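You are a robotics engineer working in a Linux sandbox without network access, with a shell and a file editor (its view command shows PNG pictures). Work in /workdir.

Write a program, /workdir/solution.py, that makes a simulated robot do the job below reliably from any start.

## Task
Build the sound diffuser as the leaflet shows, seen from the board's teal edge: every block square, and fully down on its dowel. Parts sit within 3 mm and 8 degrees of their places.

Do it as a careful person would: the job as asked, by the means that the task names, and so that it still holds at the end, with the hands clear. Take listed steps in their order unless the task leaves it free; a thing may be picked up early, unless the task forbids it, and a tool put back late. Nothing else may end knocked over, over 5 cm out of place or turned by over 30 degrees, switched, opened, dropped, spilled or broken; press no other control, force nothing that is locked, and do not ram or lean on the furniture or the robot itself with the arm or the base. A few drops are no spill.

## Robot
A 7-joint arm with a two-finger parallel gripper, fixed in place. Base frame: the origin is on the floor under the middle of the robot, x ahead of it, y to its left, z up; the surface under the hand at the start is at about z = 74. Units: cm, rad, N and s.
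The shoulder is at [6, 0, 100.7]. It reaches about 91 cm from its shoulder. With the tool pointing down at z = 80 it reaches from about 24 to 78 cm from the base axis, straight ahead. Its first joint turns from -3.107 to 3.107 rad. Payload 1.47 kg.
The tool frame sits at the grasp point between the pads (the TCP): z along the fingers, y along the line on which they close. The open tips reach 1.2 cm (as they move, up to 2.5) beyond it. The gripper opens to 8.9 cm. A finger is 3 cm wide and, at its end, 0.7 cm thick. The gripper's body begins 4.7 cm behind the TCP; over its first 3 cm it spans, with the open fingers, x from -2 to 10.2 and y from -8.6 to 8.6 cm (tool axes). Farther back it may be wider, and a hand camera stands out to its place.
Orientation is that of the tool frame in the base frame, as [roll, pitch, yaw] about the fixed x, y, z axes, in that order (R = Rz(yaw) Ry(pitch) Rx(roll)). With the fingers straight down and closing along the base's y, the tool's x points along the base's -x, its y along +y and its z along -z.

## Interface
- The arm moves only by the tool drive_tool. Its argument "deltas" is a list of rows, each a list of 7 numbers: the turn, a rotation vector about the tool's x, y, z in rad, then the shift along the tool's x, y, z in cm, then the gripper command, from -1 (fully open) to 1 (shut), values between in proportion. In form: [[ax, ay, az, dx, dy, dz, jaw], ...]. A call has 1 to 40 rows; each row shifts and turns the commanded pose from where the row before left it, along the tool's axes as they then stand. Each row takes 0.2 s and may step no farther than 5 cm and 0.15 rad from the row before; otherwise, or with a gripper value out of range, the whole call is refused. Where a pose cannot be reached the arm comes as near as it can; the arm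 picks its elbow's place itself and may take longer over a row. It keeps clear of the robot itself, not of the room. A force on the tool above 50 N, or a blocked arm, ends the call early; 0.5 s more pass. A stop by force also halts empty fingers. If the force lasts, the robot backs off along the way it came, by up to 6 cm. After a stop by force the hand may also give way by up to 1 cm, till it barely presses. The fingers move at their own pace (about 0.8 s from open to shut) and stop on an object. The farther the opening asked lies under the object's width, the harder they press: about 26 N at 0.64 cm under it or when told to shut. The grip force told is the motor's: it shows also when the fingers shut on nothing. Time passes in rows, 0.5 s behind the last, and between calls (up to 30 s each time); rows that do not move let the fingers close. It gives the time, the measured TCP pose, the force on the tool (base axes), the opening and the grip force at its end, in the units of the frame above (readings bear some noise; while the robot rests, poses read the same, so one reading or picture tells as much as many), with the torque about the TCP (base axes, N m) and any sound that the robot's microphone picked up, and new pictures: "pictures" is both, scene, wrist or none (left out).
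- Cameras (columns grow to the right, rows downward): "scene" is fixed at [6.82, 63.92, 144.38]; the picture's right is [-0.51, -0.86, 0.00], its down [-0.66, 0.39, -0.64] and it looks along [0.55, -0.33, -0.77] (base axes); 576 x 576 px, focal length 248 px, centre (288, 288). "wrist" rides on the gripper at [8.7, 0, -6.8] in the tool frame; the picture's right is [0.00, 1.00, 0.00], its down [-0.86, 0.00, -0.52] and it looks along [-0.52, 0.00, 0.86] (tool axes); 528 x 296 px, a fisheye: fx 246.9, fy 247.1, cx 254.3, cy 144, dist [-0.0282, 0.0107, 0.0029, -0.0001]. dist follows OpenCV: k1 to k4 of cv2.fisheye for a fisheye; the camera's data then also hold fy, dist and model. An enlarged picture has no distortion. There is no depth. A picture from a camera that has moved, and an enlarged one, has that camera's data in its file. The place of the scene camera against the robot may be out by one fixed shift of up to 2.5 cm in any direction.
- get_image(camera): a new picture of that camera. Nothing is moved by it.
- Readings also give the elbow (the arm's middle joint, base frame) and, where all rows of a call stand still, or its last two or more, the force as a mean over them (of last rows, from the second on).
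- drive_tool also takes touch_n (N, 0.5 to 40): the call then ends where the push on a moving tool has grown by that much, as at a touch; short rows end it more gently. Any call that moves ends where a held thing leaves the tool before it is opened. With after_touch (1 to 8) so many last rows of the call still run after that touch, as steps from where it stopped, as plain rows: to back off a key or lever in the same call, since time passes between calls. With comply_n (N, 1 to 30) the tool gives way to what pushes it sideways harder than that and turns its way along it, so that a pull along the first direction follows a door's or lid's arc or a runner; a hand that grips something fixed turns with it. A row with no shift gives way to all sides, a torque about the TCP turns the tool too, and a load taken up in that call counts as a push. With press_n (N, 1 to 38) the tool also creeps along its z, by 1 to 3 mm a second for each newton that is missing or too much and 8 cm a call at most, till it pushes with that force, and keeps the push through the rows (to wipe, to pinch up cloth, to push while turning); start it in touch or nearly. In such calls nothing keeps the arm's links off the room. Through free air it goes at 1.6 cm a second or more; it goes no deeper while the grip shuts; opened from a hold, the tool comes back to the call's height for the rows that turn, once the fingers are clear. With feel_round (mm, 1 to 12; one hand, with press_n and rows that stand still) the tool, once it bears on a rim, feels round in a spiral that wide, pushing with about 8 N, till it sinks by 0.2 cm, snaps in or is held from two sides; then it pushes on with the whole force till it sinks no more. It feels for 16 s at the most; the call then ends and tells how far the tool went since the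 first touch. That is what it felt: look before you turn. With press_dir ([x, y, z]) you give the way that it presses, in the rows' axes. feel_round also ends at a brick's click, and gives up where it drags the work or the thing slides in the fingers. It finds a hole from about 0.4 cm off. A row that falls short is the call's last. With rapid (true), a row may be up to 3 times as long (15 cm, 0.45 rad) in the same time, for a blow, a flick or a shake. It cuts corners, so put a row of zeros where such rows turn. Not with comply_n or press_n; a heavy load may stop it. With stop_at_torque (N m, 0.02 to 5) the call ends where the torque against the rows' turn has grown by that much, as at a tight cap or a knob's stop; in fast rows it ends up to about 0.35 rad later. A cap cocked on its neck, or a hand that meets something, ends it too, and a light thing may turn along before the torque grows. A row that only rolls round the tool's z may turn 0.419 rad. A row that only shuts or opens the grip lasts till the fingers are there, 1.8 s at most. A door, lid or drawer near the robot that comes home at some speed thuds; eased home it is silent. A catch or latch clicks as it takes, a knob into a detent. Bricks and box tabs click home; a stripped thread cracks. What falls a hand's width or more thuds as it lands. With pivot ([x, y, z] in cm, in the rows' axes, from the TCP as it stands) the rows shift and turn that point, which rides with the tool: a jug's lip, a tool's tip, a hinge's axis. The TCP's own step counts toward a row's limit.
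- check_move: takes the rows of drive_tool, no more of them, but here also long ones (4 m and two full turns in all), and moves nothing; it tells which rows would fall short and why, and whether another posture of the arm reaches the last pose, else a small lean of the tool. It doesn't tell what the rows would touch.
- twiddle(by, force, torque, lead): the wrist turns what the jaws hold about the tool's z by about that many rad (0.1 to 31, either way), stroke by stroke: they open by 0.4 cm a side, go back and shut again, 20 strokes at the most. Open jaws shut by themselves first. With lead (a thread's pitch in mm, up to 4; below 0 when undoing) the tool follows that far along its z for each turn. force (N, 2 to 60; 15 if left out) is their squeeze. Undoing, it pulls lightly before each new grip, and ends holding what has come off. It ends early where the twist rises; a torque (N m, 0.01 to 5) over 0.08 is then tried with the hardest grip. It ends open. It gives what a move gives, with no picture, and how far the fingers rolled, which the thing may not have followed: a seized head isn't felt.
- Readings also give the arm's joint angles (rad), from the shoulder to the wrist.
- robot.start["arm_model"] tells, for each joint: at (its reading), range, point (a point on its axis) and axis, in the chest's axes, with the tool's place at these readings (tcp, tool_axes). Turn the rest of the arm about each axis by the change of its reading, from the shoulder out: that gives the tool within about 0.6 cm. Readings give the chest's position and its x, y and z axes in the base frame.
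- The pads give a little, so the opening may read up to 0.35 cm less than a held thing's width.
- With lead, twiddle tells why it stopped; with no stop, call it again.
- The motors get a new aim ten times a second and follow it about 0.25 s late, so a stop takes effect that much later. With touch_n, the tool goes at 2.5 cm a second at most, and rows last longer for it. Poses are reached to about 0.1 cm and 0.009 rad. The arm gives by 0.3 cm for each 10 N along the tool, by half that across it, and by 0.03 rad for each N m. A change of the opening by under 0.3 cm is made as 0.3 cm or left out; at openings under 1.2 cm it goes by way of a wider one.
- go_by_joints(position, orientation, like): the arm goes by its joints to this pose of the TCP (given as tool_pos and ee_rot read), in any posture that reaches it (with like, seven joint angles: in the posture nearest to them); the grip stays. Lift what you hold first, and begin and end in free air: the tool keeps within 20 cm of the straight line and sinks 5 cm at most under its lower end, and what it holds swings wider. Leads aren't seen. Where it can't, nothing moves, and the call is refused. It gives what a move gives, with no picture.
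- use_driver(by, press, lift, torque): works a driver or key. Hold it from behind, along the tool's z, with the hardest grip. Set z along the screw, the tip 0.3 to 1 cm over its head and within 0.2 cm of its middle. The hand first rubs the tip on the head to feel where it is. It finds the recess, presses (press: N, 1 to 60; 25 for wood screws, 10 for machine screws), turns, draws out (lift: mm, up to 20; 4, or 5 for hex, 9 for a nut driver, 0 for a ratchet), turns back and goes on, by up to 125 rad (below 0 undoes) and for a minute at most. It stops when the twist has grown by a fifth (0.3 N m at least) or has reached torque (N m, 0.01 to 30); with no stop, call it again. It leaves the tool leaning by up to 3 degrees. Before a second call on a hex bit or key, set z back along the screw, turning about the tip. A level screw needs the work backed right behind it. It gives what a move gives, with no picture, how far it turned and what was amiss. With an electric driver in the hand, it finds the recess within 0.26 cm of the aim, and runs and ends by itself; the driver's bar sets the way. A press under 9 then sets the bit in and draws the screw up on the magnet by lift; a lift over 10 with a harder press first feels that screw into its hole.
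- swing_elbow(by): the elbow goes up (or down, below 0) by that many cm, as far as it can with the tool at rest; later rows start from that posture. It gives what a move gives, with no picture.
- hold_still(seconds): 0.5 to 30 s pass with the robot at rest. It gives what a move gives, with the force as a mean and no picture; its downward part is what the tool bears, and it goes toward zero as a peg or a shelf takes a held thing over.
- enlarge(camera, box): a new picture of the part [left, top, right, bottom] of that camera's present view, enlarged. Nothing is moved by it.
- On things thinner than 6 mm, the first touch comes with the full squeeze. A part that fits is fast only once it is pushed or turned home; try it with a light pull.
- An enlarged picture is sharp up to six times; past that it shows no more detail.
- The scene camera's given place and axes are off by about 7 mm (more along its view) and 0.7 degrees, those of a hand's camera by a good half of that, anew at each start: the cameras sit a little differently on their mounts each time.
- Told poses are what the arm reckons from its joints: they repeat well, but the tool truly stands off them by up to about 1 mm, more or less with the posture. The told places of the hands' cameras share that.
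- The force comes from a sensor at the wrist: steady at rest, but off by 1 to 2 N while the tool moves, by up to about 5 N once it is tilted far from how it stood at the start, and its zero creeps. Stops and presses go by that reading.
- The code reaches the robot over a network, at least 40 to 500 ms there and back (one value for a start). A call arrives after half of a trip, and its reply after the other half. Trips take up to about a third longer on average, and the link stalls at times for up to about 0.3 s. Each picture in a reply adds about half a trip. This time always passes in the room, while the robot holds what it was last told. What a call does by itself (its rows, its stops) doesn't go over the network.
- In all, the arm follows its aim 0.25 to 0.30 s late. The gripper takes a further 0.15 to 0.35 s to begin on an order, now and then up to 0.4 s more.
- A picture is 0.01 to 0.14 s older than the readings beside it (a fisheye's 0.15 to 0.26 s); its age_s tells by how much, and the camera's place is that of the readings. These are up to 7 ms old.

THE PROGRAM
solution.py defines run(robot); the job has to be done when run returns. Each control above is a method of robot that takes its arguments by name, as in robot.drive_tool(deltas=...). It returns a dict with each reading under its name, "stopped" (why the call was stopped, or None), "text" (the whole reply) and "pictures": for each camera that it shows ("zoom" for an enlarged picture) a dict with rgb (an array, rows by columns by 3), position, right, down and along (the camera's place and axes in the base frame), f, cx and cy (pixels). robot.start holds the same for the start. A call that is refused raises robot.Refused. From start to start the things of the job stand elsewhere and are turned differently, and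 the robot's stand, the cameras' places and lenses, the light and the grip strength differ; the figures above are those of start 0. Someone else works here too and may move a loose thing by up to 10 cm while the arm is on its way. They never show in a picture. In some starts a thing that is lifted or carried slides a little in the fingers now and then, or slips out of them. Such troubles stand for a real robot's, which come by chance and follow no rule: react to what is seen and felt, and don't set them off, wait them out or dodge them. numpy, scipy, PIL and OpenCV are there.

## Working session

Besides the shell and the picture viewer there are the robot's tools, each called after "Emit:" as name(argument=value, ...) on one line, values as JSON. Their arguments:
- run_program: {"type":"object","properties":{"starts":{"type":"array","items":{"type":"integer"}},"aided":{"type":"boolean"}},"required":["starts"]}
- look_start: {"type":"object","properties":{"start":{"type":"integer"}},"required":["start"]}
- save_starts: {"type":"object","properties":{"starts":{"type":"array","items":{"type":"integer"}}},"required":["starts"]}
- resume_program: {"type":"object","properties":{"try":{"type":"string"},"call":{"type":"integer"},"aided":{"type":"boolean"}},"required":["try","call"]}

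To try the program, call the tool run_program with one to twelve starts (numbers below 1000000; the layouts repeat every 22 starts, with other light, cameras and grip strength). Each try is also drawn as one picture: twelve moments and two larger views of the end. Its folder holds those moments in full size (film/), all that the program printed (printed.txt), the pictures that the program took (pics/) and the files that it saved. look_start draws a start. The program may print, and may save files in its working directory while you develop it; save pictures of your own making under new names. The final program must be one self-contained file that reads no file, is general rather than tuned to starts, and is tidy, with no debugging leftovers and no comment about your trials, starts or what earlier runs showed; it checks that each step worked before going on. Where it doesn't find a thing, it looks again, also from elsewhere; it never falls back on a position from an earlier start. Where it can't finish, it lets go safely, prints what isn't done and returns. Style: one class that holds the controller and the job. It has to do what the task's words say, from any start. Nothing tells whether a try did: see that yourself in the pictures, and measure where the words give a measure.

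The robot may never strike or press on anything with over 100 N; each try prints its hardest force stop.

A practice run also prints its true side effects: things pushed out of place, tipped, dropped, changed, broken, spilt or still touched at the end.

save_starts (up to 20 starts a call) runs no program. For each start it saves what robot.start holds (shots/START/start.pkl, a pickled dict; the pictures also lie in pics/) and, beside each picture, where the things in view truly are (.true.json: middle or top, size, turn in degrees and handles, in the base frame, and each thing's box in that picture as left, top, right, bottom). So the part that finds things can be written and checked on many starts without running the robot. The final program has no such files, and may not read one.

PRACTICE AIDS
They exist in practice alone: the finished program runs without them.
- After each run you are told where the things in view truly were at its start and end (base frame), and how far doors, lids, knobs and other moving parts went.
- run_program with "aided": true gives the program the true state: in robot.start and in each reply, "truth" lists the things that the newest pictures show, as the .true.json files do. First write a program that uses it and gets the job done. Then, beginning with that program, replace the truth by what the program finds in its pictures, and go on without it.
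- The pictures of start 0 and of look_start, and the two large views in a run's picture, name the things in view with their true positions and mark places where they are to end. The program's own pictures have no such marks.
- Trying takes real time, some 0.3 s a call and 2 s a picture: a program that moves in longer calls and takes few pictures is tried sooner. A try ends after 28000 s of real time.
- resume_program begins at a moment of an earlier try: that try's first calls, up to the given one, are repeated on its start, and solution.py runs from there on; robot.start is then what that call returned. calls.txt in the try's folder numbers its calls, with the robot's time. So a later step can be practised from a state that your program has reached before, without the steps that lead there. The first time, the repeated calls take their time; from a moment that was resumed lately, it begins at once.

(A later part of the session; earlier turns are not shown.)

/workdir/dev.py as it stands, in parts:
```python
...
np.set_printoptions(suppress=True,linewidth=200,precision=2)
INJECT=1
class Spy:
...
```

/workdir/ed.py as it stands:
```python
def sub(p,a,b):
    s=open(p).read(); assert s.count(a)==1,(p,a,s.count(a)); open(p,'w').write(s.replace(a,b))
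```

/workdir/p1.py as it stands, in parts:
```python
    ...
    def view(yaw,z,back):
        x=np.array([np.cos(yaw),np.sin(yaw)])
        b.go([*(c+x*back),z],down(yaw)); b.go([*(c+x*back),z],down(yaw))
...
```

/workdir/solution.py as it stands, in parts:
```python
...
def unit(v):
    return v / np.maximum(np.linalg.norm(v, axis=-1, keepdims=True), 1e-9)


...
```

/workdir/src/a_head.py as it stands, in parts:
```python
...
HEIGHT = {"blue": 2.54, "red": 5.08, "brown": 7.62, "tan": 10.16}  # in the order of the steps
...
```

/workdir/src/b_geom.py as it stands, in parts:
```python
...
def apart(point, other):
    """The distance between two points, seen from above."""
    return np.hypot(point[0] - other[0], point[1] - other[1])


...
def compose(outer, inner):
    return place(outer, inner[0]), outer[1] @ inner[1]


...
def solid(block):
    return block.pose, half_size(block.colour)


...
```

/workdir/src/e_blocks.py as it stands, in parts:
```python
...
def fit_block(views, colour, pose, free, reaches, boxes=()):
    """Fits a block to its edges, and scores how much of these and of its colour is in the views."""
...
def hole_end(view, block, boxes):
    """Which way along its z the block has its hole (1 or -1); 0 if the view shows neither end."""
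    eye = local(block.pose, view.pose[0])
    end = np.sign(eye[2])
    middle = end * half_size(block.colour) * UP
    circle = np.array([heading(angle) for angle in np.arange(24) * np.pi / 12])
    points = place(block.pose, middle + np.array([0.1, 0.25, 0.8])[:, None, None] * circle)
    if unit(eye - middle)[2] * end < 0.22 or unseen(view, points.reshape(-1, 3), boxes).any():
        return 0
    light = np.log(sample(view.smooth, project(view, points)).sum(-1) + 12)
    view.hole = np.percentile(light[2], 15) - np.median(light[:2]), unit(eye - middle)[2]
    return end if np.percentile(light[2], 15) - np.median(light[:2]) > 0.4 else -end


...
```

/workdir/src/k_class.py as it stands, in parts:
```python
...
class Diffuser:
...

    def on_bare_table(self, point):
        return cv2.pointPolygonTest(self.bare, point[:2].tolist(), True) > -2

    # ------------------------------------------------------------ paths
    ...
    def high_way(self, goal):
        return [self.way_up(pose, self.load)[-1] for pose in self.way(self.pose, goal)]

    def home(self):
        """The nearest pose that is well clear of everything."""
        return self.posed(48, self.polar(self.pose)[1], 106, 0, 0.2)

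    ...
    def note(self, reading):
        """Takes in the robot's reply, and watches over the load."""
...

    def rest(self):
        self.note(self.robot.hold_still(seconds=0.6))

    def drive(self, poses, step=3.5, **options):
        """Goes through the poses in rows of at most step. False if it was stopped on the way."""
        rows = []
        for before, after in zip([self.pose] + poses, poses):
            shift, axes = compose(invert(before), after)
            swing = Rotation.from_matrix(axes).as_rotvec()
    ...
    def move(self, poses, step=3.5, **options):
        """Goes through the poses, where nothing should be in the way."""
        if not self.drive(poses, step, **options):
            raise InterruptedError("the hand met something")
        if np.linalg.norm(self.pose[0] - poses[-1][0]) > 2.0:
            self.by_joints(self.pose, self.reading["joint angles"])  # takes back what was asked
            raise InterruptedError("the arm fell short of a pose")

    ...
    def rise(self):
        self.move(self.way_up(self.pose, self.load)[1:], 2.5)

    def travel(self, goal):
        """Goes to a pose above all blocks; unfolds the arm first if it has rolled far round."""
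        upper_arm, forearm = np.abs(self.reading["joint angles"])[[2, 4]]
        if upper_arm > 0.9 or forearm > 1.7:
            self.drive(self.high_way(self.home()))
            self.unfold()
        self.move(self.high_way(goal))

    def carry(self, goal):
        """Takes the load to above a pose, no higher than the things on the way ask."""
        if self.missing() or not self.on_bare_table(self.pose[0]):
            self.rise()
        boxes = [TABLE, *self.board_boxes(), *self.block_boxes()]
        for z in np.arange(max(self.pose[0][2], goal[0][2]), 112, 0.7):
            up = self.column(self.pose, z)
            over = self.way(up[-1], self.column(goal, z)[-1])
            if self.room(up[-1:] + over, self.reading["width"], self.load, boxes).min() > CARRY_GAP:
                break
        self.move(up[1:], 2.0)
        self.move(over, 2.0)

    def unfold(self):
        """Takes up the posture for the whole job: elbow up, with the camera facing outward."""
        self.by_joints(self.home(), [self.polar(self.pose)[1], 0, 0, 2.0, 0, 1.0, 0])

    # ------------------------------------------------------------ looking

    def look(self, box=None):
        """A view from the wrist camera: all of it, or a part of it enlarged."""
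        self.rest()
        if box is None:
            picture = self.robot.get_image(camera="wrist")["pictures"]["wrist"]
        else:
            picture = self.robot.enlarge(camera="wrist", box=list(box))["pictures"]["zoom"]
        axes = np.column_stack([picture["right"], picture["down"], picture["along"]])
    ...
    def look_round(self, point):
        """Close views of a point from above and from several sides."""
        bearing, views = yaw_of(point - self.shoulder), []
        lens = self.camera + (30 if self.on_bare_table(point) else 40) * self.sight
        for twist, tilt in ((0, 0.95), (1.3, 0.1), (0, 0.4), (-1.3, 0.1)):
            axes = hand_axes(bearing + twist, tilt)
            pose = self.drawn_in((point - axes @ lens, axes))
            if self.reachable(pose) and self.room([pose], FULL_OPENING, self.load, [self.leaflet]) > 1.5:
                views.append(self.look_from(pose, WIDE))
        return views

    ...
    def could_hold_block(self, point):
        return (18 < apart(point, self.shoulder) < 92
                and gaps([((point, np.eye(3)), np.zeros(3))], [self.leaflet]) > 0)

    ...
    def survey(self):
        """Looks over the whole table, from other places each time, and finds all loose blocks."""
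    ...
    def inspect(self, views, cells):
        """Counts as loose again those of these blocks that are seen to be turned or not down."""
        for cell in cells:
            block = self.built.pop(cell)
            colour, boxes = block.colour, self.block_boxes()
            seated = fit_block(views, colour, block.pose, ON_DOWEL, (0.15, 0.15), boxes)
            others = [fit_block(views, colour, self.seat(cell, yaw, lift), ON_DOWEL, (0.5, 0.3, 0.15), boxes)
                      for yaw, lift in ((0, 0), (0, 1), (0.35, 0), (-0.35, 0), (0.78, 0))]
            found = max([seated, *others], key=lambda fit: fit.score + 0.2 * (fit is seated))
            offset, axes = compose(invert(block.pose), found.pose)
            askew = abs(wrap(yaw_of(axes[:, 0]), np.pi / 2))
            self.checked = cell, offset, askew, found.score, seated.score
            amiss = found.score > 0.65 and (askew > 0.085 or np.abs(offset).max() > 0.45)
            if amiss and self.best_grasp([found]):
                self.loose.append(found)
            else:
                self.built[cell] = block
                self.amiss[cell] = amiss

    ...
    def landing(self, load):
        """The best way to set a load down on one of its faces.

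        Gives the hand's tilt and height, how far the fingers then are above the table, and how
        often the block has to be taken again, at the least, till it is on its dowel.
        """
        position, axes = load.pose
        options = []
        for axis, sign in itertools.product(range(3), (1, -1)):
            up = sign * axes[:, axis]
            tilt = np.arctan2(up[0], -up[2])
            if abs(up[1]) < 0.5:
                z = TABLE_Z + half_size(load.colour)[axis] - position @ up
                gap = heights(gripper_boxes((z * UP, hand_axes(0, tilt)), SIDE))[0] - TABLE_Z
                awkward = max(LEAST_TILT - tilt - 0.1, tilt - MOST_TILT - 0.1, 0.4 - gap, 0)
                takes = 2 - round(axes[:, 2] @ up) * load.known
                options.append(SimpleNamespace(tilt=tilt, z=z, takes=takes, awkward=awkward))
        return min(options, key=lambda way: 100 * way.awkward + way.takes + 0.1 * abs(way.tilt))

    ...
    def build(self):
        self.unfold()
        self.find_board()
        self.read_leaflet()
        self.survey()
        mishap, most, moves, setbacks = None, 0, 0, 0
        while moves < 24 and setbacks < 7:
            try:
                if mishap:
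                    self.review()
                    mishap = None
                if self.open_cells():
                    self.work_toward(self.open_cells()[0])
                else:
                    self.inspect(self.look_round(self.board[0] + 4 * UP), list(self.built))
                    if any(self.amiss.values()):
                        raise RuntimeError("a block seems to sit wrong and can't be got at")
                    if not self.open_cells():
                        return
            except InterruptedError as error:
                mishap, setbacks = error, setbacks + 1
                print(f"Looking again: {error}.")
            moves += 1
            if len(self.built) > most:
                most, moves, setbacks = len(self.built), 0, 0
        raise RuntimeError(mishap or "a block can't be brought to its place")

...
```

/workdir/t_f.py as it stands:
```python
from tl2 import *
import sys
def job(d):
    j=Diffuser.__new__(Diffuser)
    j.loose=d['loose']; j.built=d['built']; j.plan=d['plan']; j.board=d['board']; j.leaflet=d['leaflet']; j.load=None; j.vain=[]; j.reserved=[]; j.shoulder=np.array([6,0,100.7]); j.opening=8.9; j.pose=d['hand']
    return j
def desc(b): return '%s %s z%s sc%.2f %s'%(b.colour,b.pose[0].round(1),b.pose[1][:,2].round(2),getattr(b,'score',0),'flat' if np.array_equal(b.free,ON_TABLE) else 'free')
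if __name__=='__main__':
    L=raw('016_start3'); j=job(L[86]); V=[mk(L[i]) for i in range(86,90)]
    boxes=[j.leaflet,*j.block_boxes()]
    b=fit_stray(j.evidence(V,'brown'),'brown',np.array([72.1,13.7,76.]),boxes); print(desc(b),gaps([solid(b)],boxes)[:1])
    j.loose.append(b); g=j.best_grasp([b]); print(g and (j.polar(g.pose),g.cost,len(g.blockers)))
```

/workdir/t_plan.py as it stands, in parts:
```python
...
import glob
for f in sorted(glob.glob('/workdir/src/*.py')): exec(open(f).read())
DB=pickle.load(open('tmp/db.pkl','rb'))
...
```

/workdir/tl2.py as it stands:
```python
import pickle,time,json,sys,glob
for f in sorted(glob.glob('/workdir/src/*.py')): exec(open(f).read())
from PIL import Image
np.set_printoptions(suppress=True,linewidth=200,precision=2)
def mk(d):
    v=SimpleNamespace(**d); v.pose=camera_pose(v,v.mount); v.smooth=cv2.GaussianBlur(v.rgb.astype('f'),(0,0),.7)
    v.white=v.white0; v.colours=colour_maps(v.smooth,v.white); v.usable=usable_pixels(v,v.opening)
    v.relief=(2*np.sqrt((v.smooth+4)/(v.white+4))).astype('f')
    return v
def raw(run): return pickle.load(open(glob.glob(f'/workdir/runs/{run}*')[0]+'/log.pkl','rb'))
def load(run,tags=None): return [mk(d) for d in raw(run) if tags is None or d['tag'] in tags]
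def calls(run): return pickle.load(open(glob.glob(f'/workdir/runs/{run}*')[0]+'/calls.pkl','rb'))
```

View /workdir/tmp/l.png

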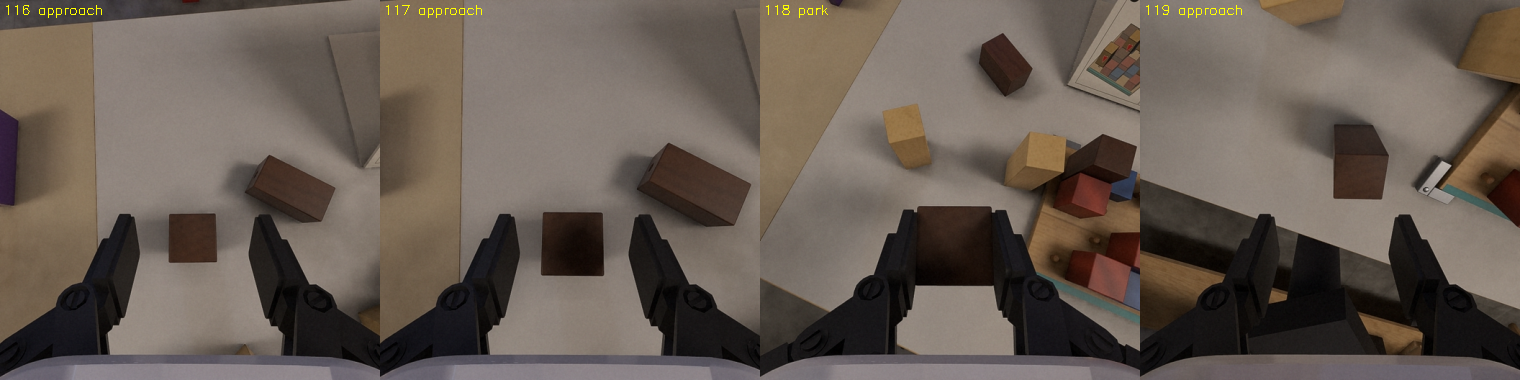

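```bash
cd /workdir && export OMP_NUM_THREADS=1; cat > t_m.py <<'P'
from t_f import *
# margins of the close looks: score of the target in approach views, of the load in set_on views
for d in sorted(sum([glob.glob(f'runs/{r}*') for r in sys.argv[1:]],[])):
    L=pickle.load(open(d+'/log.pkl','rb')); A={c:[] for c in HEIGHT}; M={c:[] for c in HEIGHT}
    for i,x in enumerate(L):
        if x['tag']=='approach':
            v=mk(x); b=min(x['loose'],key=lambda b:apart(b.pose[0],x['hand'][0]+x['hand'][1][:,2]*(x['hand'][0][2]-b.pose[0][2])*.3))
            f=fit_block([v],b.colour,b.pose,b.free,(.6,.3,.15),[solid(o) for o in [*x['loose'],*x['built'].values()] if o is not b]); A[b.colour].append((round(float(f.score),2),i))
        if x['tag'] in('set_on',) and x['load']:
            v=mk(x); X,Y,Z=v.hand[1].T; free=np.array([[*X,0,0,0],[*Z,0,0,0],[0,0,0,*Y]]); b=x['load']
            f=fit_block([v],b.colour,compose(v.hand,b.pose),free,(.6,.3,.15)); M[b.colour].append((round(float(f.score),2),i))
    print(d[5:].ljust(12),'A',' '.join('%s %.2f@%d'%(c[:2],*min(A[c])) for c in A if A[c]),' M',' '.join('%s %.2f@%d'%(c[:2],*min(M[c])) for c in M if M[c]))
P
(python3 t_m.py 015 > tmp/m1.txt &); python3 t_m.py 017; sleep 20; cat tmp/m1.txt
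```

```text
017_start14  A bl 0.90@21 re 0.95@40 br 0.11@119 ta 0.86@180  M bl 0.97@37 re 0.82@45 br 0.91@107 ta 0.80@190
017_start3   A bl 1.00@20 re 0.91@68 br 0.84@72 ta 0.73@149  M bl 0.88@30 re 0.96@46 br 0.88@122 ta 0.91@151
017_start4   A bl 0.98@21 re 0.93@75 br 0.89@128 ta 0.93@166  M bl 0.91@22 re 0.83@73 br 0.85@138 ta 0.92@171
017_start6   A bl 0.94@25 re 0.94@52 br 0.71@164 ta 0.92@171  M bl 0.87@30 re 0.83@79 br 0.91@154 ta 0.86@169
017_start7   A bl 0.96@21 re 0.92@56 br 0.93@83 ta 0.70@103  M bl 0.91@30 re 0.89@53 br 0.93@81 ta 0.89@101
017_start9   A bl 0.94@29 re 0.83@66 br 0.93@85 ta 0.89@108  M bl 0.96@22 re 0.70@67 br 0.92@93 ta 0.94@105
015_start0   A bl 0.92@35 re 0.89@97 br 0.90@112 ta 0.59@71  M bl 0.95@68 re 0.89@94 br 0.89@109 ta 0.83@129
015_start19  A bl 0.00@29 re 0.92@103 br 0.81@143 ta 0.69@167  M bl 0.94@26 re 0.85@116 br 0.92@165 ta 0.88@204
015_start2   A bl 0.00@21 re 0.89@62 br 0.83@74 ta 0.79@89  M bl 0.98@39 re 0.92@59 br 0.96@71 ta 0.95@98
015_start4   A bl 0.96@32 re 0.95@44 br 0.87@64 ta 0.94@87  M bl 0.87@30 re 0.79@53 br 0.95@65 ta 0.93@77
015_start5   A bl 0.00@45 re 0.93@78 br 0.90@109 ta 0.70@116  M bl 0.46@22 re 0.68@87 br 0.96@98 ta 0.94@149
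015_start7   A bl 0.94@21 re 0.91@56 br 0.92@67 ta 0.70@88  M bl 0.91@30 re 0.90@53 br 0.98@65 ta 0.94@85
015_start8   A bl 0.94@39 re 0.00@55 br 0.65@104 ta 0.73@167  M bl 0.96@44 re 0.88@78 br 0.95@94 ta 0.84@158
015_start9   A bl 1.00@20 re 0.97@45 br 0.93@74 ta 0.89@90  M bl 0.94@30 re 0.76@50 br 0.95@76 ta 0.93@84
```

```bash
cd /workdir && python3 - <<'P'
from ed import sub
K='src/k_class.py'
sub(K,'''    def rest(self):
        self.note(self.robot.hold_still(seconds=0.6))
''','''    def rest(self):
        """Waits till the arm stands still."""
        for _ in range(5):
            before = self.pose[0]
            self.note(self.robot.hold_still(seconds=0.6))
            if np.linalg.norm(self.pose[0] - before) < 0.3:
                break
''')
sub(K,'''        upper_arm, forearm = np.abs(self.reading["joint angles"])[[2, 4]]
        if upper_arm > 0.9 or forearm > 1.7:
            self.drive(self.high_way(self.home()))
            self.unfold()
        self.move(self.high_way(goal))
''','''        upper_arm, forearm = np.abs(self.reading["joint angles"])[[2, 4]]
        if upper_arm > 0.9 or forearm > 1.7:
            self.go_home()
        self.move(self.high_way(goal))
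''')
sub(K,'''    # ------------------------------------------------------------ looking
''','''    def go_home(self):
        self.drive(self.high_way(self.home()))
        self.unfold()

    # ------------------------------------------------------------ looking
''')
sub(K,'''        self.rise()
        self.survey()
        if self.built:''','''        self.rise()
        self.go_home()
        self.survey()
        if self.built:''')
sub(K,'except InterruptedError as error:\n                mishap','except (InterruptedError, self.robot.Refused) as error:\n                mishap')
sub(K,'''    def on_bare_table(self, point):
        return cv2.pointPolygonTest(self.bare, point[:2].tolist(), True) > -2
''','''    def on_bare_table(self, point, margin=2.0):
        return cv2.pointPolygonTest(self.bare, point[:2].tolist(), True) > -margin
''')
sub(K,'''        return (18 < apart(point, self.shoulder) < 92
''','''        return (18 < apart(point, self.shoulder) < 92 and (self.bare is None or self.on_bare_table(point, 28))
''')
sub(K,'((0, 0.95), (1.3, 0.1), (0, 0.4), (-1.3, 0.1))','((0, 0.5), (0, 0.95), (0, 0.1), (1.3, 0.1), (-1.3, 0.1))')
sub(K,'''        Gives the hand's tilt and height, how far the fingers then are above the table, and how
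        often the block has to be taken again, at the least, till it is on its dowel.
''','''        Gives the hand's tilt and height, by how much it would then lean too far or come too near
        the table, and how often the block has to be taken again till it is on its dowel.
''')
sub(K,'''            self.checked = cell, offset, askew, found.score, seated.score
''','')
sub('src/e_blocks.py','''    view.hole = np.percentile(light[2], 15) - np.median(light[:2]), unit(eye - middle)[2]
''','')
# dev build: get the removed debug values by patching the text
sub('dev.py','INJECT=1','INJECT=0')
P
cat > mk.sh <<'P'
#!/bin/bash
cd /workdir
python3 - "$1" <<'Q'
import sys,glob
s='\n\n\n'.join(open(f).read().strip('\n') for f in sorted(glob.glob('src/*.py')))+'\n'
if sys.argv[1]!='final':
    a='            amiss = found.score'; assert a in s
    s=s.replace(a,'            self.checked = cell, offset, askew, found.score, seated.score\n'+a)
    a='    return end if np.percentile'; assert a in s
    s=s.replace(a,'    view.hole = np.percentile(light[2], 15) - np.median(light[:2]), unit(eye - middle)[2]\n'+a)
    s+=open('dev.py').read()
open('solution.py','w').write(s); print(s.count('\n'),'lines')
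Q
P
./mk.sh && python3 -c "import solution" && awk 'length>110{print FILENAME": "FNR": "length}' src/*.py
```

```text
1529 lines
src/k_class.py: 669: 111
```

Emit:
run_program(starts=[23,32,11,12,13,15,38,17,18,42,21])

```text
start 23: the program ran to its end; ended at 1603 s after 780 calls; force stops 0; side effects: none; picture: runs/018_start23/film.png
truly, at the start (base frame, cm): medium diffuser block middle [12.2, 54.5, 77.8], turned 47.0 degrees; short diffuser block middle [43.6, 59.7, 75.3], turned -42.0 degrees; tall diffuser block middle [-8.7, 69.4, 79.1], turned 154.0 degrees; low diffuser block middle [56.3, 41.7, 76.5], turned 90.0 degrees; medium diffuser block middle [31.9, 73.3, 77.8], turned -23.0 degrees; low diffuser block middle [58.2, 18.3, 76.5], turned -130.0 degrees; tall diffuser block middle [60.8, 30.4, 79.1], turned 171.0 degrees; medium diffuser block middle [50.3, 35.6, 77.8], turned -110.0 degrees; short diffuser block middle [43.1, 27.2, 75.3], turned 71.0 degrees; medium diffuser block middle [14.5, 62.2, 77.8], turned 70.0 degrees; low diffuser block middle [20.8, 37.9, 76.5], turned -83.0 degrees; short diffuser block middle [26.7, 68.0, 75.3], turned -125.0 degrees; tall diffuser block middle [50.6, 16.0, 79.1], turned 25.0 degrees; tall diffuser block middle [8.7, 73.5, 79.1], turned -180.0 degrees; low diffuser block middle [1.7, 54.7, 76.5], turned -144.0 degrees; short diffuser block middle [8.6, 44.0, 75.3], turned 3.0 degrees
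truly, at the end (base frame, cm): medium diffuser block middle [36.2, 46.0, 79.3], turned 45.0 degrees; short diffuser block middle [27.4, 43.1, 76.8], turned -136.0 degrees; tall diffuser block middle [36.3, 51.9, 80.6], turned 135.0 degrees; low diffuser block middle [30.4, 46.0, 78.0], turned 45.0 degrees; medium diffuser block middle [27.4, 49.0, 79.3], turned -45.0 degrees; low diffuser block middle [33.3, 37.2, 78.0], turned -135.0 degrees; tall diffuser block middle [30.4, 51.9, 80.6], turned -135.0 degrees; medium diffuser block middle [42.1, 46.0, 79.3], turned -135.0 degrees; short diffuser block middle [39.2, 43.1, 76.8], turned -135.0 degrees; medium diffuser block middle [30.4, 57.7, 79.3], turned 45.0 degrees; low diffuser block middle [24.5, 46.0, 78.0], turned -135.0 degrees; short diffuser block middle [33.3, 43.1, 76.8], turned -135.0 degrees; tall diffuser block middle [21.6, 48.9, 80.6], turned 135.0 degrees; tall diffuser block middle [36.2, 40.2, 80.6], turned 135.0 degrees; low diffuser block middle [27.4, 54.8, 78.0], turned 135.0 degrees; short diffuser block middle [33.3, 54.8, 76.8], turned 45.0 degrees
Looking again: a block is not where it was.
Looking again: a block slipped out of the fingers.
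Looking again: a block slipped out of the fingers.
The diffuser is built.
built 17 calls 780 pics 165 t 1602.7

start 32: the program ran to its end; ended at 1198 s after 706 calls; force stops 0; side effects: none; picture: runs/018_start32/film.png
truly, at the start (base frame, cm): medium diffuser block middle [32.7, 29.6, 77.8], turned 126.0 degrees; short diffuser block middle [34.4, 57.4, 75.3], turned -15.0 degrees; tall diffuser block middle [52.4, 54.5, 79.1], turned 117.0 degrees; low diffuser block middle [50.1, -26.7, 76.5], turned -35.0 degrees; medium diffuser block middle [33.9, 18.9, 77.8], turned -19.0 degrees; low diffuser block middle [33.4, -12.7, 76.5], turned 112.0 degrees; tall diffuser block middle [41.8, -26.1, 79.1], turned -34.0 degrees; medium diffuser block middle [57.3, -3.5, 77.8], turned -142.0 degrees; short diffuser block middle [31.9, -1.5, 75.3], turned 171.0 degrees; medium diffuser block middle [40.1, 39.2, 77.8], turned 60.0 degrees; low diffuser block middle [44.9, -14.3, 76.5], turned -115.0 degrees; short diffuser block middle [59.8, 37.1, 75.3], turned 111.0 degrees; tall diffuser block middle [66.6, -20.0, 79.1], turned -23.0 degrees; tall diffuser block middle [77.2, 38.5, 79.1], turned 53.0 degrees; low diffuser block middle [48.5, 46.0, 76.5], turned 31.0 degrees; short diffuser block middle [51.6, 35.3, 75.3], turned 66.0 degrees
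truly, at the end (base frame, cm): medium diffuser block middle [49.0, 20.2, 79.3], turned 0.0 degrees; short diffuser block middle [44.9, 16.1, 76.8], turned 0.0 degrees; tall diffuser block middle [49.0, 7.8, 80.6], turned 90.0 degrees; low diffuser block middle [57.3, 12.0, 78.0], turned 0.0 degrees; medium diffuser block middle [57.3, 24.4, 79.3], turned -90.0 degrees; low diffuser block middle [44.9, 20.2, 78.0], turned 180.0 degrees; tall diffuser block middle [57.3, 16.1, 80.6], turned 0.0 degrees; medium diffuser block middle [57.3, 7.8, 79.3], turned -180.0 degrees; short diffuser block middle [49.0, 11.9, 76.8], turned -180.0 degrees; medium diffuser block middle [53.2, 12.0, 79.3], turned 0.0 degrees; low diffuser block middle [53.2, 24.4, 78.0], turned -90.0 degrees; short diffuser block middle [57.3, 20.2, 76.8], turned 90.0 degrees; tall diffuser block middle [53.2, 20.2, 80.6], turned 90.0 degrees; tall diffuser block middle [44.9, 24.4, 80.6], turned 0.0 degrees; low diffuser block middle [44.9, 7.8, 78.0], turned 0.0 degrees; short diffuser block middle [53.2, 7.8, 76.8], turned 0.0 degrees
Looking again: a block slipped out of the fingers.
Looking again: a block slipped out of the fingers.
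The diffuser is built.
built 17 calls 706 pics 141 t 1197.6

start 11: the program ran to its end; ended at 1464 s after 860 calls; force stops 0; side effects: none; picture: runs/018_start11/film.png
truly, at the start (base frame, cm): medium diffuser block middle [45.0, 55.4, 77.8], turned 112.0 degrees; short diffuser block middle [16.9, 47.8, 75.3], turned 56.0 degrees; tall diffuser block middle [28.0, 28.4, 79.1], turned -178.0 degrees; low diffuser block middle [74.5, 2.0, 76.5], turned 159.0 degrees; medium diffuser block middle [3.7, 48.5, 77.8], turned 138.0 degrees; low diffuser block middle [65.1, 16.3, 76.5], turned -59.0 degrees; tall diffuser block middle [84.2, 1.3, 79.1], turned 160.0 degrees; medium diffuser block middle [60.8, 7.5, 77.8], turned 157.0 degrees; short diffuser block middle [66.8, -6.4, 75.3], turned 150.0 degrees; medium diffuser block middle [34.1, 49.9, 77.8], turned 7.0 degrees; low diffuser block middle [43.0, 10.2, 76.5], turned 52.0 degrees; short diffuser block middle [44.8, 71.3, 75.3], turned -12.0 degrees; tall diffuser block middle [39.8, 17.1, 79.1], turned -47.0 degrees; tall diffuser block middle [21.9, 54.4, 79.1], turned 35.0 degrees; low diffuser block middle [36.7, 60.9, 76.5], turned -126.0 degrees; short diffuser block middle [29.1, 40.7, 75.3], turned -27.0 degrees
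truly, at the end (base frame, cm): medium diffuser block middle [53.9, 28.4, 79.3], turned 45.0 degrees; short diffuser block middle [51.0, 25.4, 76.8], turned 135.0 degrees; tall diffuser block middle [53.9, 22.5, 80.6], turned 134.0 degrees; low diffuser block middle [51.0, 19.6, 78.0], turned -135.0 degrees; medium diffuser block middle [59.8, 28.3, 79.3], turned 134.0 degrees; low diffuser block middle [56.9, 31.3, 78.0], turned -45.0 degrees; tall diffuser block middle [39.2, 31.3, 80.6], turned -135.0 degrees; medium diffuser block middle [45.1, 31.3, 79.3], turned -46.0 degrees; short diffuser block middle [51.0, 37.2, 76.8], turned 135.0 degrees; medium diffuser block middle [48.0, 40.1, 79.3], turned -46.0 degrees; low diffuser block middle [45.1, 37.2, 78.0], turned 135.0 degrees; short diffuser block middle [45.1, 25.4, 76.8], turned -46.0 degrees; tall diffuser block middle [53.9, 34.3, 80.6], turned -45.0 degrees; tall diffuser block middle [48.0, 34.2, 80.6], turned 44.0 degrees; low diffuser block middle [48.1, 28.4, 78.0], turned 135.0 degrees; short diffuser block middle [56.9, 25.5, 76.8], turned -45.0 degrees
Looking again: a block slipped out of the fingers.
Looking again: a block slipped out of the fingers.
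Looking again: a block slipped out of the fingers.
Looking again: a block slipped out of the fingers.
The diffuser is built.
built 17 calls 860 pics 181 t 1463.5

start 12: the program ran to its end; ended at 1575 s after 746 calls; force stops 0; side effects: none; picture: runs/018_start12/film.png
truly, at the start (base frame, cm): medium diffuser block middle [15.1, 56.2, 77.8], turned -111.0 degrees; short diffuser block middle [24.1, 75.9, 75.3], turned -178.0 degrees; tall diffuser block middle [44.1, 62.5, 79.1], turned -64.0 degrees; low diffuser block middle [45.9, 13.4, 76.5], turned -54.0 degrees; medium diffuser block middle [6.7, 58.9, 77.8], turned -118.0 degrees; low diffuser block middle [31.1, 28.6, 76.5], turned -144.0 degrees; tall diffuser block middle [74.5, 13.2, 79.1], turned -4.0 degrees; medium diffuser block middle [61.4, 21.3, 77.8], turned 27.0 degrees; short diffuser block middle [58.1, 12.7, 75.3], turned -164.0 degrees; medium diffuser block middle [30.5, 43.4, 77.8], turned 166.0 degrees; low diffuser block middle [71.1, 22.6, 76.5], turned -85.0 degrees; short diffuser block middle [31.5, 67.3, 75.3], turned -177.0 degrees; tall diffuser block middle [74.9, -5.9, 79.1], turned 76.0 degrees; tall diffuser block middle [33.3, 58.9, 79.1], turned 27.0 degrees; low diffuser block middle [35.6, 48.6, 76.5], turned 14.0 degrees; short diffuser block middle [53.7, 52.0, 75.3], turned 25.0 degrees
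truly, at the end (base frame, cm): medium diffuser block middle [59.9, 35.4, 79.3], turned -135.0 degrees; short diffuser block middle [45.2, 32.4, 76.8], turned 135.0 degrees; tall diffuser block middle [39.4, 38.3, 80.6], turned -45.0 degrees; low diffuser block middle [45.2, 44.1, 78.0], turned -45.0 degrees; medium diffuser block middle [45.2, 38.2, 79.3], turned -135.0 degrees; low diffuser block middle [57.0, 38.3, 78.0], turned -135.0 degrees; tall diffuser block middle [48.2, 41.2, 80.6], turned 45.0 degrees; medium diffuser block middle [48.1, 47.0, 79.3], turned 45.0 degrees; short diffuser block middle [51.1, 44.1, 76.8], turned -45.0 degrees; medium diffuser block middle [54.0, 35.3, 79.3], turned 135.0 degrees; low diffuser block middle [42.3, 35.3, 78.0], turned -135.0 degrees; short diffuser block middle [57.0, 32.4, 76.8], turned 135.0 degrees; tall diffuser block middle [54.0, 41.2, 80.6], turned 135.0 degrees; tall diffuser block middle [54.0, 29.4, 80.6], turned 45.0 degrees; low diffuser block middle [51.1, 26.5, 78.0], turned 45.0 degrees; short diffuser block middle [51.1, 32.4, 76.8], turned 45.0 degrees
Looking again: the fingers missed a block.
Looking again: the fingers missed a block.
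Looking again: the fingers missed a block.
The diffuser is built.
built 17 calls 746 pics 149 t 1574.5

start 13: the program ran to its end; ended at 1559 s after 933 calls; force stops 0; side effects: none; picture: runs/018_start13/film.png
truly, at the start (base frame, cm): medium diffuser block middle [38.1, 43.1, 77.8], turned 74.0 degrees; short diffuser block middle [26.4, 63.9, 75.3], turned 135.0 degrees; tall diffuser block middle [28.8, 25.6, 79.1], turned -177.0 degrees; low diffuser block middle [73.5, 7.3, 76.5], turned 100.0 degrees; medium diffuser block middle [19.5, 53.0, 77.8], turned 111.0 degrees; low diffuser block middle [48.0, 7.3, 76.5], turned 82.0 degrees; tall diffuser block middle [85.1, 5.0, 79.1], turned -57.0 degrees; medium diffuser block middle [64.2, -8.4, 77.8], turned 109.0 degrees; short diffuser block middle [63.5, 9.0, 75.3], turned 66.0 degrees; medium diffuser block middle [30.1, 54.0, 77.8], turned 53.0 degrees; low diffuser block middle [56.3, -1.6, 76.5], turned -167.0 degrees; short diffuser block middle [29.0, 38.2, 75.3], turned 123.0 degrees; tall diffuser block middle [81.1, 12.7, 79.1], turned 155.0 degrees; tall diffuser block middle [51.2, 63.5, 79.1], turned 111.0 degrees; low diffuser block middle [46.3, 48.8, 76.5], turned 92.0 degrees; short diffuser block middle [37.8, 16.3, 75.3], turned -95.0 degrees
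truly, at the end (base frame, cm): medium diffuser block middle [63.4, 24.7, 79.3], turned 45.0 degrees; tall diffuser block middle [57.5, 30.6, 80.6], turned -135.0 degrees; low diffuser block middle [54.6, 15.9, 78.0], turned 135.0 degrees; medium diffuser block middle [48.7, 27.7, 79.3], turned 45.0 degrees; low diffuser block middle [48.8, 33.5, 78.0], turned 135.0 degrees; tall diffuser block middle [57.6, 18.9, 80.6], turned -45.0 degrees; medium diffuser block middle [57.5, 24.8, 79.3], turned 135.0 degrees; short diffuser block middle [54.6, 21.8, 76.8], turned 45.0 degrees; medium diffuser block middle [51.7, 36.5, 79.3], turned 45.0 degrees; low diffuser block middle [60.5, 27.7, 78.0], turned -135.0 degrees; short diffuser block middle [48.7, 21.8, 76.8], turned 135.0 degrees; tall diffuser block middle [51.6, 30.6, 80.6], turned -135.0 degrees; tall diffuser block middle [41.2, 58.3, 79.1], turned 149.0 degrees; low diffuser block middle [51.7, 24.7, 78.0], turned 135.0 degrees; short diffuser block middle [54.6, 33.6, 76.8], turned -45.0 degrees; low diffuser block middle [45.8, 24.8, 78.0], turned -45.0 degrees
Looking again: a block slipped out of the fingers.
Looking again: a block is not where it was.
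Looking again: a block is not where it was.
Looking again: a block is not where it was.
Looking again: a block is not where it was.
Looking again: a block is not where it was.
Looking again: a block is not where it was.
Not finished: a block is not where it was. Blocks still to be set: tan.
built 16 calls 933 pics 215 t 1559.3

start 15: the program ran to its end; ended at 934 s after 533 calls; force stops 0; side effects: none; picture: runs/018_start15/film.png
truly, at the start (base frame, cm): medium diffuser block middle [23.3, 30.9, 77.8], turned 119.0 degrees; short diffuser block middle [18.1, 69.4, 75.3], turned -7.0 degrees; tall diffuser block middle [25.9, 64.3, 79.1], turned -69.0 degrees; low diffuser block middle [50.0, 8.1, 76.5], turned -57.0 degrees; medium diffuser block middle [51.3, 47.6, 77.8], turned 45.0 degrees; low diffuser block middle [51.1, 25.0, 76.5], turned -31.0 degrees; tall diffuser block middle [72.8, 21.1, 79.1], turned -82.0 degrees; medium diffuser block middle [44.1, 18.6, 77.8], turned 149.0 degrees; short diffuser block middle [53.4, 16.5, 75.3], turned 76.0 degrees; medium diffuser block middle [2.1, 51.9, 77.8], turned 34.0 degrees; low diffuser block middle [69.4, 29.6, 76.5], turned 158.0 degrees; short diffuser block middle [46.6, 53.0, 75.3], turned 110.0 degrees; tall diffuser block middle [60.6, 13.6, 79.1], turned 157.0 degrees; tall diffuser block middle [27.3, 77.2, 79.1], turned 0.0 degrees; low diffuser block middle [17.0, 39.0, 76.5], turned -165.0 degrees; short diffuser block middle [28.5, 55.1, 75.3], turned 49.0 degrees
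truly, at the end (base frame, cm): medium diffuser block middle [34.5, 41.9, 79.3], turned 135.0 degrees; short diffuser block middle [46.3, 36.0, 76.8], turned -135.0 degrees; tall diffuser block middle [37.4, 44.8, 80.6], turned -135.0 degrees; low diffuser block middle [40.4, 30.1, 78.0], turned 45.0 degrees; medium diffuser block middle [37.5, 50.7, 79.3], turned 45.0 degrees; low diffuser block middle [34.5, 47.8, 78.0], turned -45.0 degrees; tall diffuser block middle [43.3, 44.8, 80.6], turned -45.0 degrees; medium diffuser block middle [43.3, 39.0, 79.3], turned 135.0 degrees; short diffuser block middle [34.5, 36.0, 76.8], turned -45.0 degrees; medium diffuser block middle [49.2, 39.0, 79.3], turned -45.0 degrees; low diffuser block middle [31.6, 38.9, 78.0], turned 135.0 degrees; short diffuser block middle [40.4, 36.0, 76.8], turned 45.0 degrees; tall diffuser block middle [43.3, 33.1, 80.6], turned -135.0 degrees; tall diffuser block middle [28.6, 41.9, 80.6], turned -45.0 degrees; low diffuser block middle [37.4, 38.9, 78.0], turned 135.0 degrees; short diffuser block middle [40.4, 47.8, 76.8], turned 135.0 degrees
The diffuser is built.
built 17 calls 533 pics 96 t 933.8

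start 38: the program ran to its end; ended at 1042 s after 578 calls; force stops 0; side effects: none; picture: runs/018_start38/film.png
truly, at the start (base frame, cm): medium diffuser block middle [81.8, 33.8, 77.8], turned -91.0 degrees; short diffuser block middle [43.8, 7.1, 75.3], turned 108.0 degrees; tall diffuser block middle [54.0, 12.4, 79.1], turned -122.0 degrees; low diffuser block middle [48.6, -46.4, 76.5], turned -30.0 degrees; medium diffuser block middle [42.1, 18.8, 77.8], turned 83.0 degrees; low diffuser block middle [58.5, -28.0, 76.5], turned -148.0 degrees; tall diffuser block middle [46.7, -36.2, 79.1], turned 9.0 degrees; medium diffuser block middle [76.8, -10.0, 77.8], turned 18.0 degrees; short diffuser block middle [69.7, -30.3, 75.3], turned 61.0 degrees; medium diffuser block middle [46.5, 27.2, 77.8], turned -85.0 degrees; low diffuser block middle [41.2, -14.0, 76.5], turned 179.0 degrees; short diffuser block middle [75.7, 24.4, 75.3], turned 98.0 degrees; tall diffuser block middle [43.8, -28.6, 79.1], turned 80.0 degrees; tall diffuser block middle [58.3, 25.4, 79.1], turned -176.0 degrees; low diffuser block middle [46.7, -5.9, 76.5], turned -164.0 degrees; short diffuser block middle [65.2, 29.8, 75.3], turned -135.0 degrees
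truly, at the end (base frame, cm): medium diffuser block middle [59.0, -4.9, 79.3], turned -90.0 degrees; short diffuser block middle [63.2, -17.3, 76.8], turned 180.0 degrees; tall diffuser block middle [54.9, -0.7, 80.6], turned 180.0 degrees; low diffuser block middle [63.2, -0.7, 78.0], turned 0.0 degrees; medium diffuser block middle [67.3, -17.4, 79.3], turned 90.0 degrees; low diffuser block middle [54.9, -4.9, 78.0], turned -90.0 degrees; tall diffuser block middle [63.2, -4.9, 80.6], turned 90.0 degrees; medium diffuser block middle [63.2, -13.2, 79.3], turned 90.0 degrees; short diffuser block middle [67.3, -4.9, 76.8], turned 90.0 degrees; medium diffuser block middle [67.3, -0.7, 79.3], turned -90.0 degrees; low diffuser block middle [67.3, -13.2, 78.0], turned -180.0 degrees; short diffuser block middle [54.9, -9.1, 76.8], turned 90.0 degrees; tall diffuser block middle [59.0, -17.3, 80.6], turned 90.0 degrees; tall diffuser block middle [67.3, -9.1, 80.6], turned 180.0 degrees; low diffuser block middle [59.0, -9.0, 78.0], turned 180.0 degrees; short diffuser block middle [59.0, -13.2, 76.8], turned 180.0 degrees
The diffuser is built.
built 17 calls 578 pics 102 t 1042.2

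start 17: the program ran to its end; ended at 1209 s after 550 calls; force stops 0; side effects: none; picture: runs/018_start17/film.png
truly, at the start (base frame, cm): medium diffuser block middle [18.8, 48.7, 77.8], turned -139.0 degrees; short diffuser block middle [9.6, 62.2, 75.3], turned 19.0 degrees; tall diffuser block middle [27.5, 50.5, 79.1], turned 116.0 degrees; low diffuser block middle [50.8, 1.9, 76.5], turned 100.0 degrees; medium diffuser block middle [23.6, 42.6, 77.8], turned 160.0 degrees; low diffuser block middle [65.5, -0.1, 76.5], turned -9.0 degrees; tall diffuser block middle [63.5, 11.2, 79.1], turned 73.0 degrees; medium diffuser block middle [58.5, 25.1, 77.8], turned -37.0 degrees; short diffuser block middle [69.8, 22.7, 75.3], turned 63.0 degrees; medium diffuser block middle [2.8, 56.4, 77.8], turned -76.0 degrees; low diffuser block middle [46.0, 11.7, 76.5], turned -138.0 degrees; short diffuser block middle [50.7, 50.6, 75.3], turned 132.0 degrees; tall diffuser block middle [72.0, 14.1, 79.1], turned -126.0 degrees; tall diffuser block middle [28.6, 61.7, 79.1], turned 116.0 degrees; low diffuser block middle [27.5, 75.4, 76.5], turned -133.0 degrees; short diffuser block middle [44.2, 54.8, 75.3], turned -77.0 degrees
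truly, at the end (base frame, cm): medium diffuser block middle [38.1, 38.3, 79.3], turned -135.0 degrees; short diffuser block middle [44.0, 44.2, 76.8], turned 45.0 degrees; tall diffuser block middle [46.9, 29.5, 80.6], turned 135.0 degrees; low diffuser block middle [49.8, 38.3, 78.0], turned 135.0 degrees; medium diffuser block middle [46.9, 35.4, 79.3], turned 135.0 degrees; low diffuser block middle [35.2, 35.4, 78.0], turned 135.0 degrees; tall diffuser block middle [46.9, 41.2, 80.6], turned 135.0 degrees; medium diffuser block middle [52.8, 35.4, 79.3], turned -45.0 degrees; short diffuser block middle [49.8, 32.5, 76.8], turned 45.0 degrees; medium diffuser block middle [41.0, 47.1, 79.3], turned -135.0 degrees; low diffuser block middle [38.1, 44.2, 78.0], turned -135.0 degrees; short diffuser block middle [44.0, 32.5, 76.8], turned 45.0 degrees; tall diffuser block middle [41.1, 41.2, 80.6], turned -135.0 degrees; tall diffuser block middle [32.2, 38.3, 80.6], turned 135.0 degrees; low diffuser block middle [44.0, 26.6, 78.0], turned -135.0 degrees; short diffuser block middle [38.1, 32.5, 76.8], turned 135.0 degrees
The diffuser is built.
built 17 calls 550 pics 96 t 1208.6

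start 18: the program ran to its end; ended at 1498 s after 862 calls; force stops 0; side effects: none; picture: runs/018_start18/film.png
truly, at the start (base frame, cm): medium diffuser block middle [18.5, 41.1, 77.8], turned 174.0 degrees; short diffuser block middle [18.9, 53.9, 75.3], turned -97.0 degrees; tall diffuser block middle [26.1, 49.1, 79.1], turned -43.0 degrees; low diffuser block middle [42.8, 23.3, 76.5], turned -57.0 degrees; medium diffuser block middle [34.5, 50.3, 77.8], turned 20.0 degrees; low diffuser block middle [74.9, -0.3, 76.5], turned -14.0 degrees; tall diffuser block middle [64.8, 1.5, 79.1], turned 31.0 degrees; medium diffuser block middle [83.1, 23.9, 77.8], turned -104.0 degrees; short diffuser block middle [67.9, 28.2, 75.3], turned -14.0 degrees; medium diffuser block middle [35.6, 58.5, 77.8], turned 34.0 degrees; low diffuser block middle [44.7, 15.1, 76.5], turned 107.0 degrees; short diffuser block middle [23.1, 60.2, 75.3], turned 46.0 degrees; tall diffuser block middle [69.2, 8.6, 79.1], turned -31.0 degrees; tall diffuser block middle [11.4, 59.9, 79.1], turned 44.0 degrees; low diffuser block middle [25.6, 68.5, 76.5], turned -146.0 degrees; short diffuser block middle [9.6, 50.8, 75.3], turned -140.0 degrees
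truly, at the end (base frame, cm): medium diffuser block middle [48.0, 47.0, 79.3], turned 135.0 degrees; short diffuser block middle [45.1, 32.4, 76.8], turned 135.0 degrees; tall diffuser block middle [53.9, 41.1, 80.6], turned -45.0 degrees; low diffuser block middle [48.0, 35.3, 78.0], turned -45.0 degrees; medium diffuser block middle [53.9, 35.3, 79.3], turned 45.0 degrees; low diffuser block middle [56.8, 38.2, 78.0], turned 45.0 degrees; tall diffuser block middle [54.8, 8.8, 79.1], turned 101.0 degrees; medium diffuser block middle [45.1, 38.2, 79.3], turned -45.0 degrees; short diffuser block middle [56.8, 32.3, 76.8], turned 45.0 degrees; medium diffuser block middle [59.8, 35.3, 79.3], turned -41.0 degrees; low diffuser block middle [42.2, 35.3, 78.0], turned 135.0 degrees; short diffuser block middle [51.0, 44.1, 76.8], turned 45.0 degrees; tall diffuser block middle [53.9, 29.4, 80.6], turned 45.0 degrees; tall diffuser block middle [48.0, 41.1, 80.6], turned 45.0 degrees; low diffuser block middle [45.1, 44.1, 78.0], turned -135.0 degrees; short diffuser block middle [51.0, 32.4, 76.8], turned -135.0 degrees
Looking again: a block slipped out of the fingers.
Looking again: a block slipped out of the fingers.
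Looking again: a block slipped out of the fingers.
Looking again: the place for a block wasn't bare.
Looking again: the place for a block wasn't bare.
Looking again: it found no way there; nothing moved.
Looking again: it found no way there; nothing moved.
Looking again: it found no way there; nothing moved.
Looking again: it found no way there; nothing moved.
Looking again: it found no way there; nothing moved.
Not finished: it found no way there; nothing moved. Blocks still to be set: tan.
built 16 calls 857 pics 175 t 1497.7

start 42: the program ran to its end; ended at 1473 s after 796 calls; force stops 0; side effects: none; picture: runs/018_start42/film.png
truly, at the start (base frame, cm): medium diffuser block middle [16.2, 49.8, 77.8], turned 9.0 degrees; short diffuser block middle [33.2, 61.3, 75.3], turned -74.0 degrees; tall diffuser block middle [56.0, 50.1, 79.1], turned -9.0 degrees; low diffuser block middle [54.5, 21.1, 76.5], turned 166.0 degrees; medium diffuser block middle [7.8, 52.8, 77.8], turned -150.0 degrees; low diffuser block middle [34.4, 22.9, 76.5], turned -140.0 degrees; tall diffuser block middle [66.6, 9.4, 79.1], turned -143.0 degrees; medium diffuser block middle [67.8, 37.2, 77.8], turned 63.0 degrees; short diffuser block middle [52.9, 11.6, 75.3], turned -58.0 degrees; medium diffuser block middle [25.7, 50.8, 77.8], turned 12.0 degrees; low diffuser block middle [72.6, 27.6, 76.5], turned -62.0 degrees; short diffuser block middle [36.8, 29.9, 75.3], turned 120.0 degrees; tall diffuser block middle [63.0, 28.7, 79.1], turned -170.0 degrees; tall diffuser block middle [36.2, 77.9, 79.1], turned 167.0 degrees; low diffuser block middle [13.1, 71.3, 76.5], turned 122.0 degrees; short diffuser block middle [26.2, 71.4, 75.3],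 turned -64.0 degrees
truly, at the end (base frame, cm): medium diffuser block middle [56.2, 39.0, 79.3], turned -45.0 degrees; short diffuser block middle [47.4, 47.8, 76.8], turned -45.0 degrees; tall diffuser block middle [50.3, 33.1, 80.6], turned -45.0 degrees; low diffuser block middle [41.5, 47.8, 78.0], turned -135.0 degrees; medium diffuser block middle [44.5, 50.8, 79.3], turned 135.0 degrees; low diffuser block middle [53.3, 42.0, 78.0], turned -135.0 degrees; tall diffuser block middle [44.5, 44.9, 80.6], turned -135.0 degrees; medium diffuser block middle [41.5, 41.9, 79.3], turned 45.0 degrees; short diffuser block middle [41.5, 36.1, 76.8], turned 135.0 degrees; medium diffuser block middle [50.3, 39.0, 79.3], turned -45.0 degrees; low diffuser block middle [38.6, 39.0, 78.0], turned -45.0 degrees; short diffuser block middle [53.3, 36.1, 76.8], turned 135.0 degrees; tall diffuser block middle [50.3, 44.9, 80.6], turned -135.0 degrees; tall diffuser block middle [35.7, 41.9, 80.6], turned 135.0 degrees; low diffuser block middle [44.5, 39.0, 78.0], turned 45.0 degrees; short diffuser block middle [47.4, 36.1, 76.8], turned -135.0 degrees
Looking again: a block slipped out of the fingers.
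Looking again: a block slipped out of the fingers.
Looking again: a block slipped out of the fingers.
The diffuser is built.
built 17 calls 796 pics 161 t 1473.1

start 21: the program ran to its end; ended at 1157 s after 614 calls; force stops 0; side effects: none; picture: runs/018_start21/film.png
truly, at the start (base frame, cm): medium diffuser block middle [7.4, 71.7, 77.8], turned 79.0 degrees; short diffuser block middle [23.0, 65.4, 75.3], turned 62.0 degrees; tall diffuser block middle [32.5, 73.5, 79.1], turned -74.0 degrees; low diffuser block middle [48.3, 19.1, 76.5], turned -147.0 degrees; medium diffuser block middle [25.2, 53.9, 77.8], turned 25.0 degrees; low diffuser block middle [63.5, 36.4, 76.5], turned 162.0 degrees; tall diffuser block middle [73.4, 11.0, 79.1], turned -71.0 degrees; medium diffuser block middle [58.9, 17.3, 77.8], turned -171.0 degrees; short diffuser block middle [31.3, 22.7, 75.3], turned -18.0 degrees; medium diffuser block middle [6.1, 60.6, 77.8], turned -64.0 degrees; low diffuser block middle [38.7, 20.1, 76.5], turned 48.0 degrees; short diffuser block middle [29.2, 60.1, 75.3], turned -62.0 degrees; tall diffuser block middle [56.3, 0.6, 79.1], turned -1.0 degrees; tall diffuser block middle [14.1, 41.8, 79.1], turned 43.0 degrees; low diffuser block middle [15.3, 52.4, 76.5], turned -164.0 degrees; short diffuser block middle [22.6, 32.6, 75.3], turned -73.0 degrees
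truly, at the end (base frame, cm): medium diffuser block middle [34.6, 41.9, 79.3], turned 45.0 degrees; short diffuser block middle [40.4, 36.0, 76.8], turned -45.0 degrees; tall diffuser block middle [28.7, 41.8, 80.6], turned -135.0 degrees; low diffuser block middle [46.3, 41.9, 78.0], turned -135.0 degrees; medium diffuser block middle [43.4, 38.9, 79.3], turned 45.0 degrees; low diffuser block middle [31.6, 38.9, 78.0], turned -135.0 degrees; tall diffuser block middle [37.5, 44.8, 80.6], turned -45.0 degrees; medium diffuser block middle [37.5, 50.7, 79.3], turned -135.0 degrees; short diffuser block middle [46.3, 36.0, 76.8], turned 44.0 degrees; medium diffuser block middle [49.2, 38.9, 79.3], turned -135.0 degrees; low diffuser block middle [34.5, 47.7, 78.0], turned 45.0 degrees; short diffuser block middle [34.5, 36.0, 76.8], turned -45.0 degrees; tall diffuser block middle [43.3, 44.8, 80.6], turned 45.0 degrees; tall diffuser block middle [43.3, 33.1, 80.6], turned 45.0 degrees; low diffuser block middle [40.4, 30.1, 78.0], turned 135.0 degrees; short diffuser block middle [40.4, 47.7, 76.8], turned -45.0 degrees
Looking again: a block is not where it was.
The diffuser is built.
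built 17 calls 614 pics 117 t 1156.4
```

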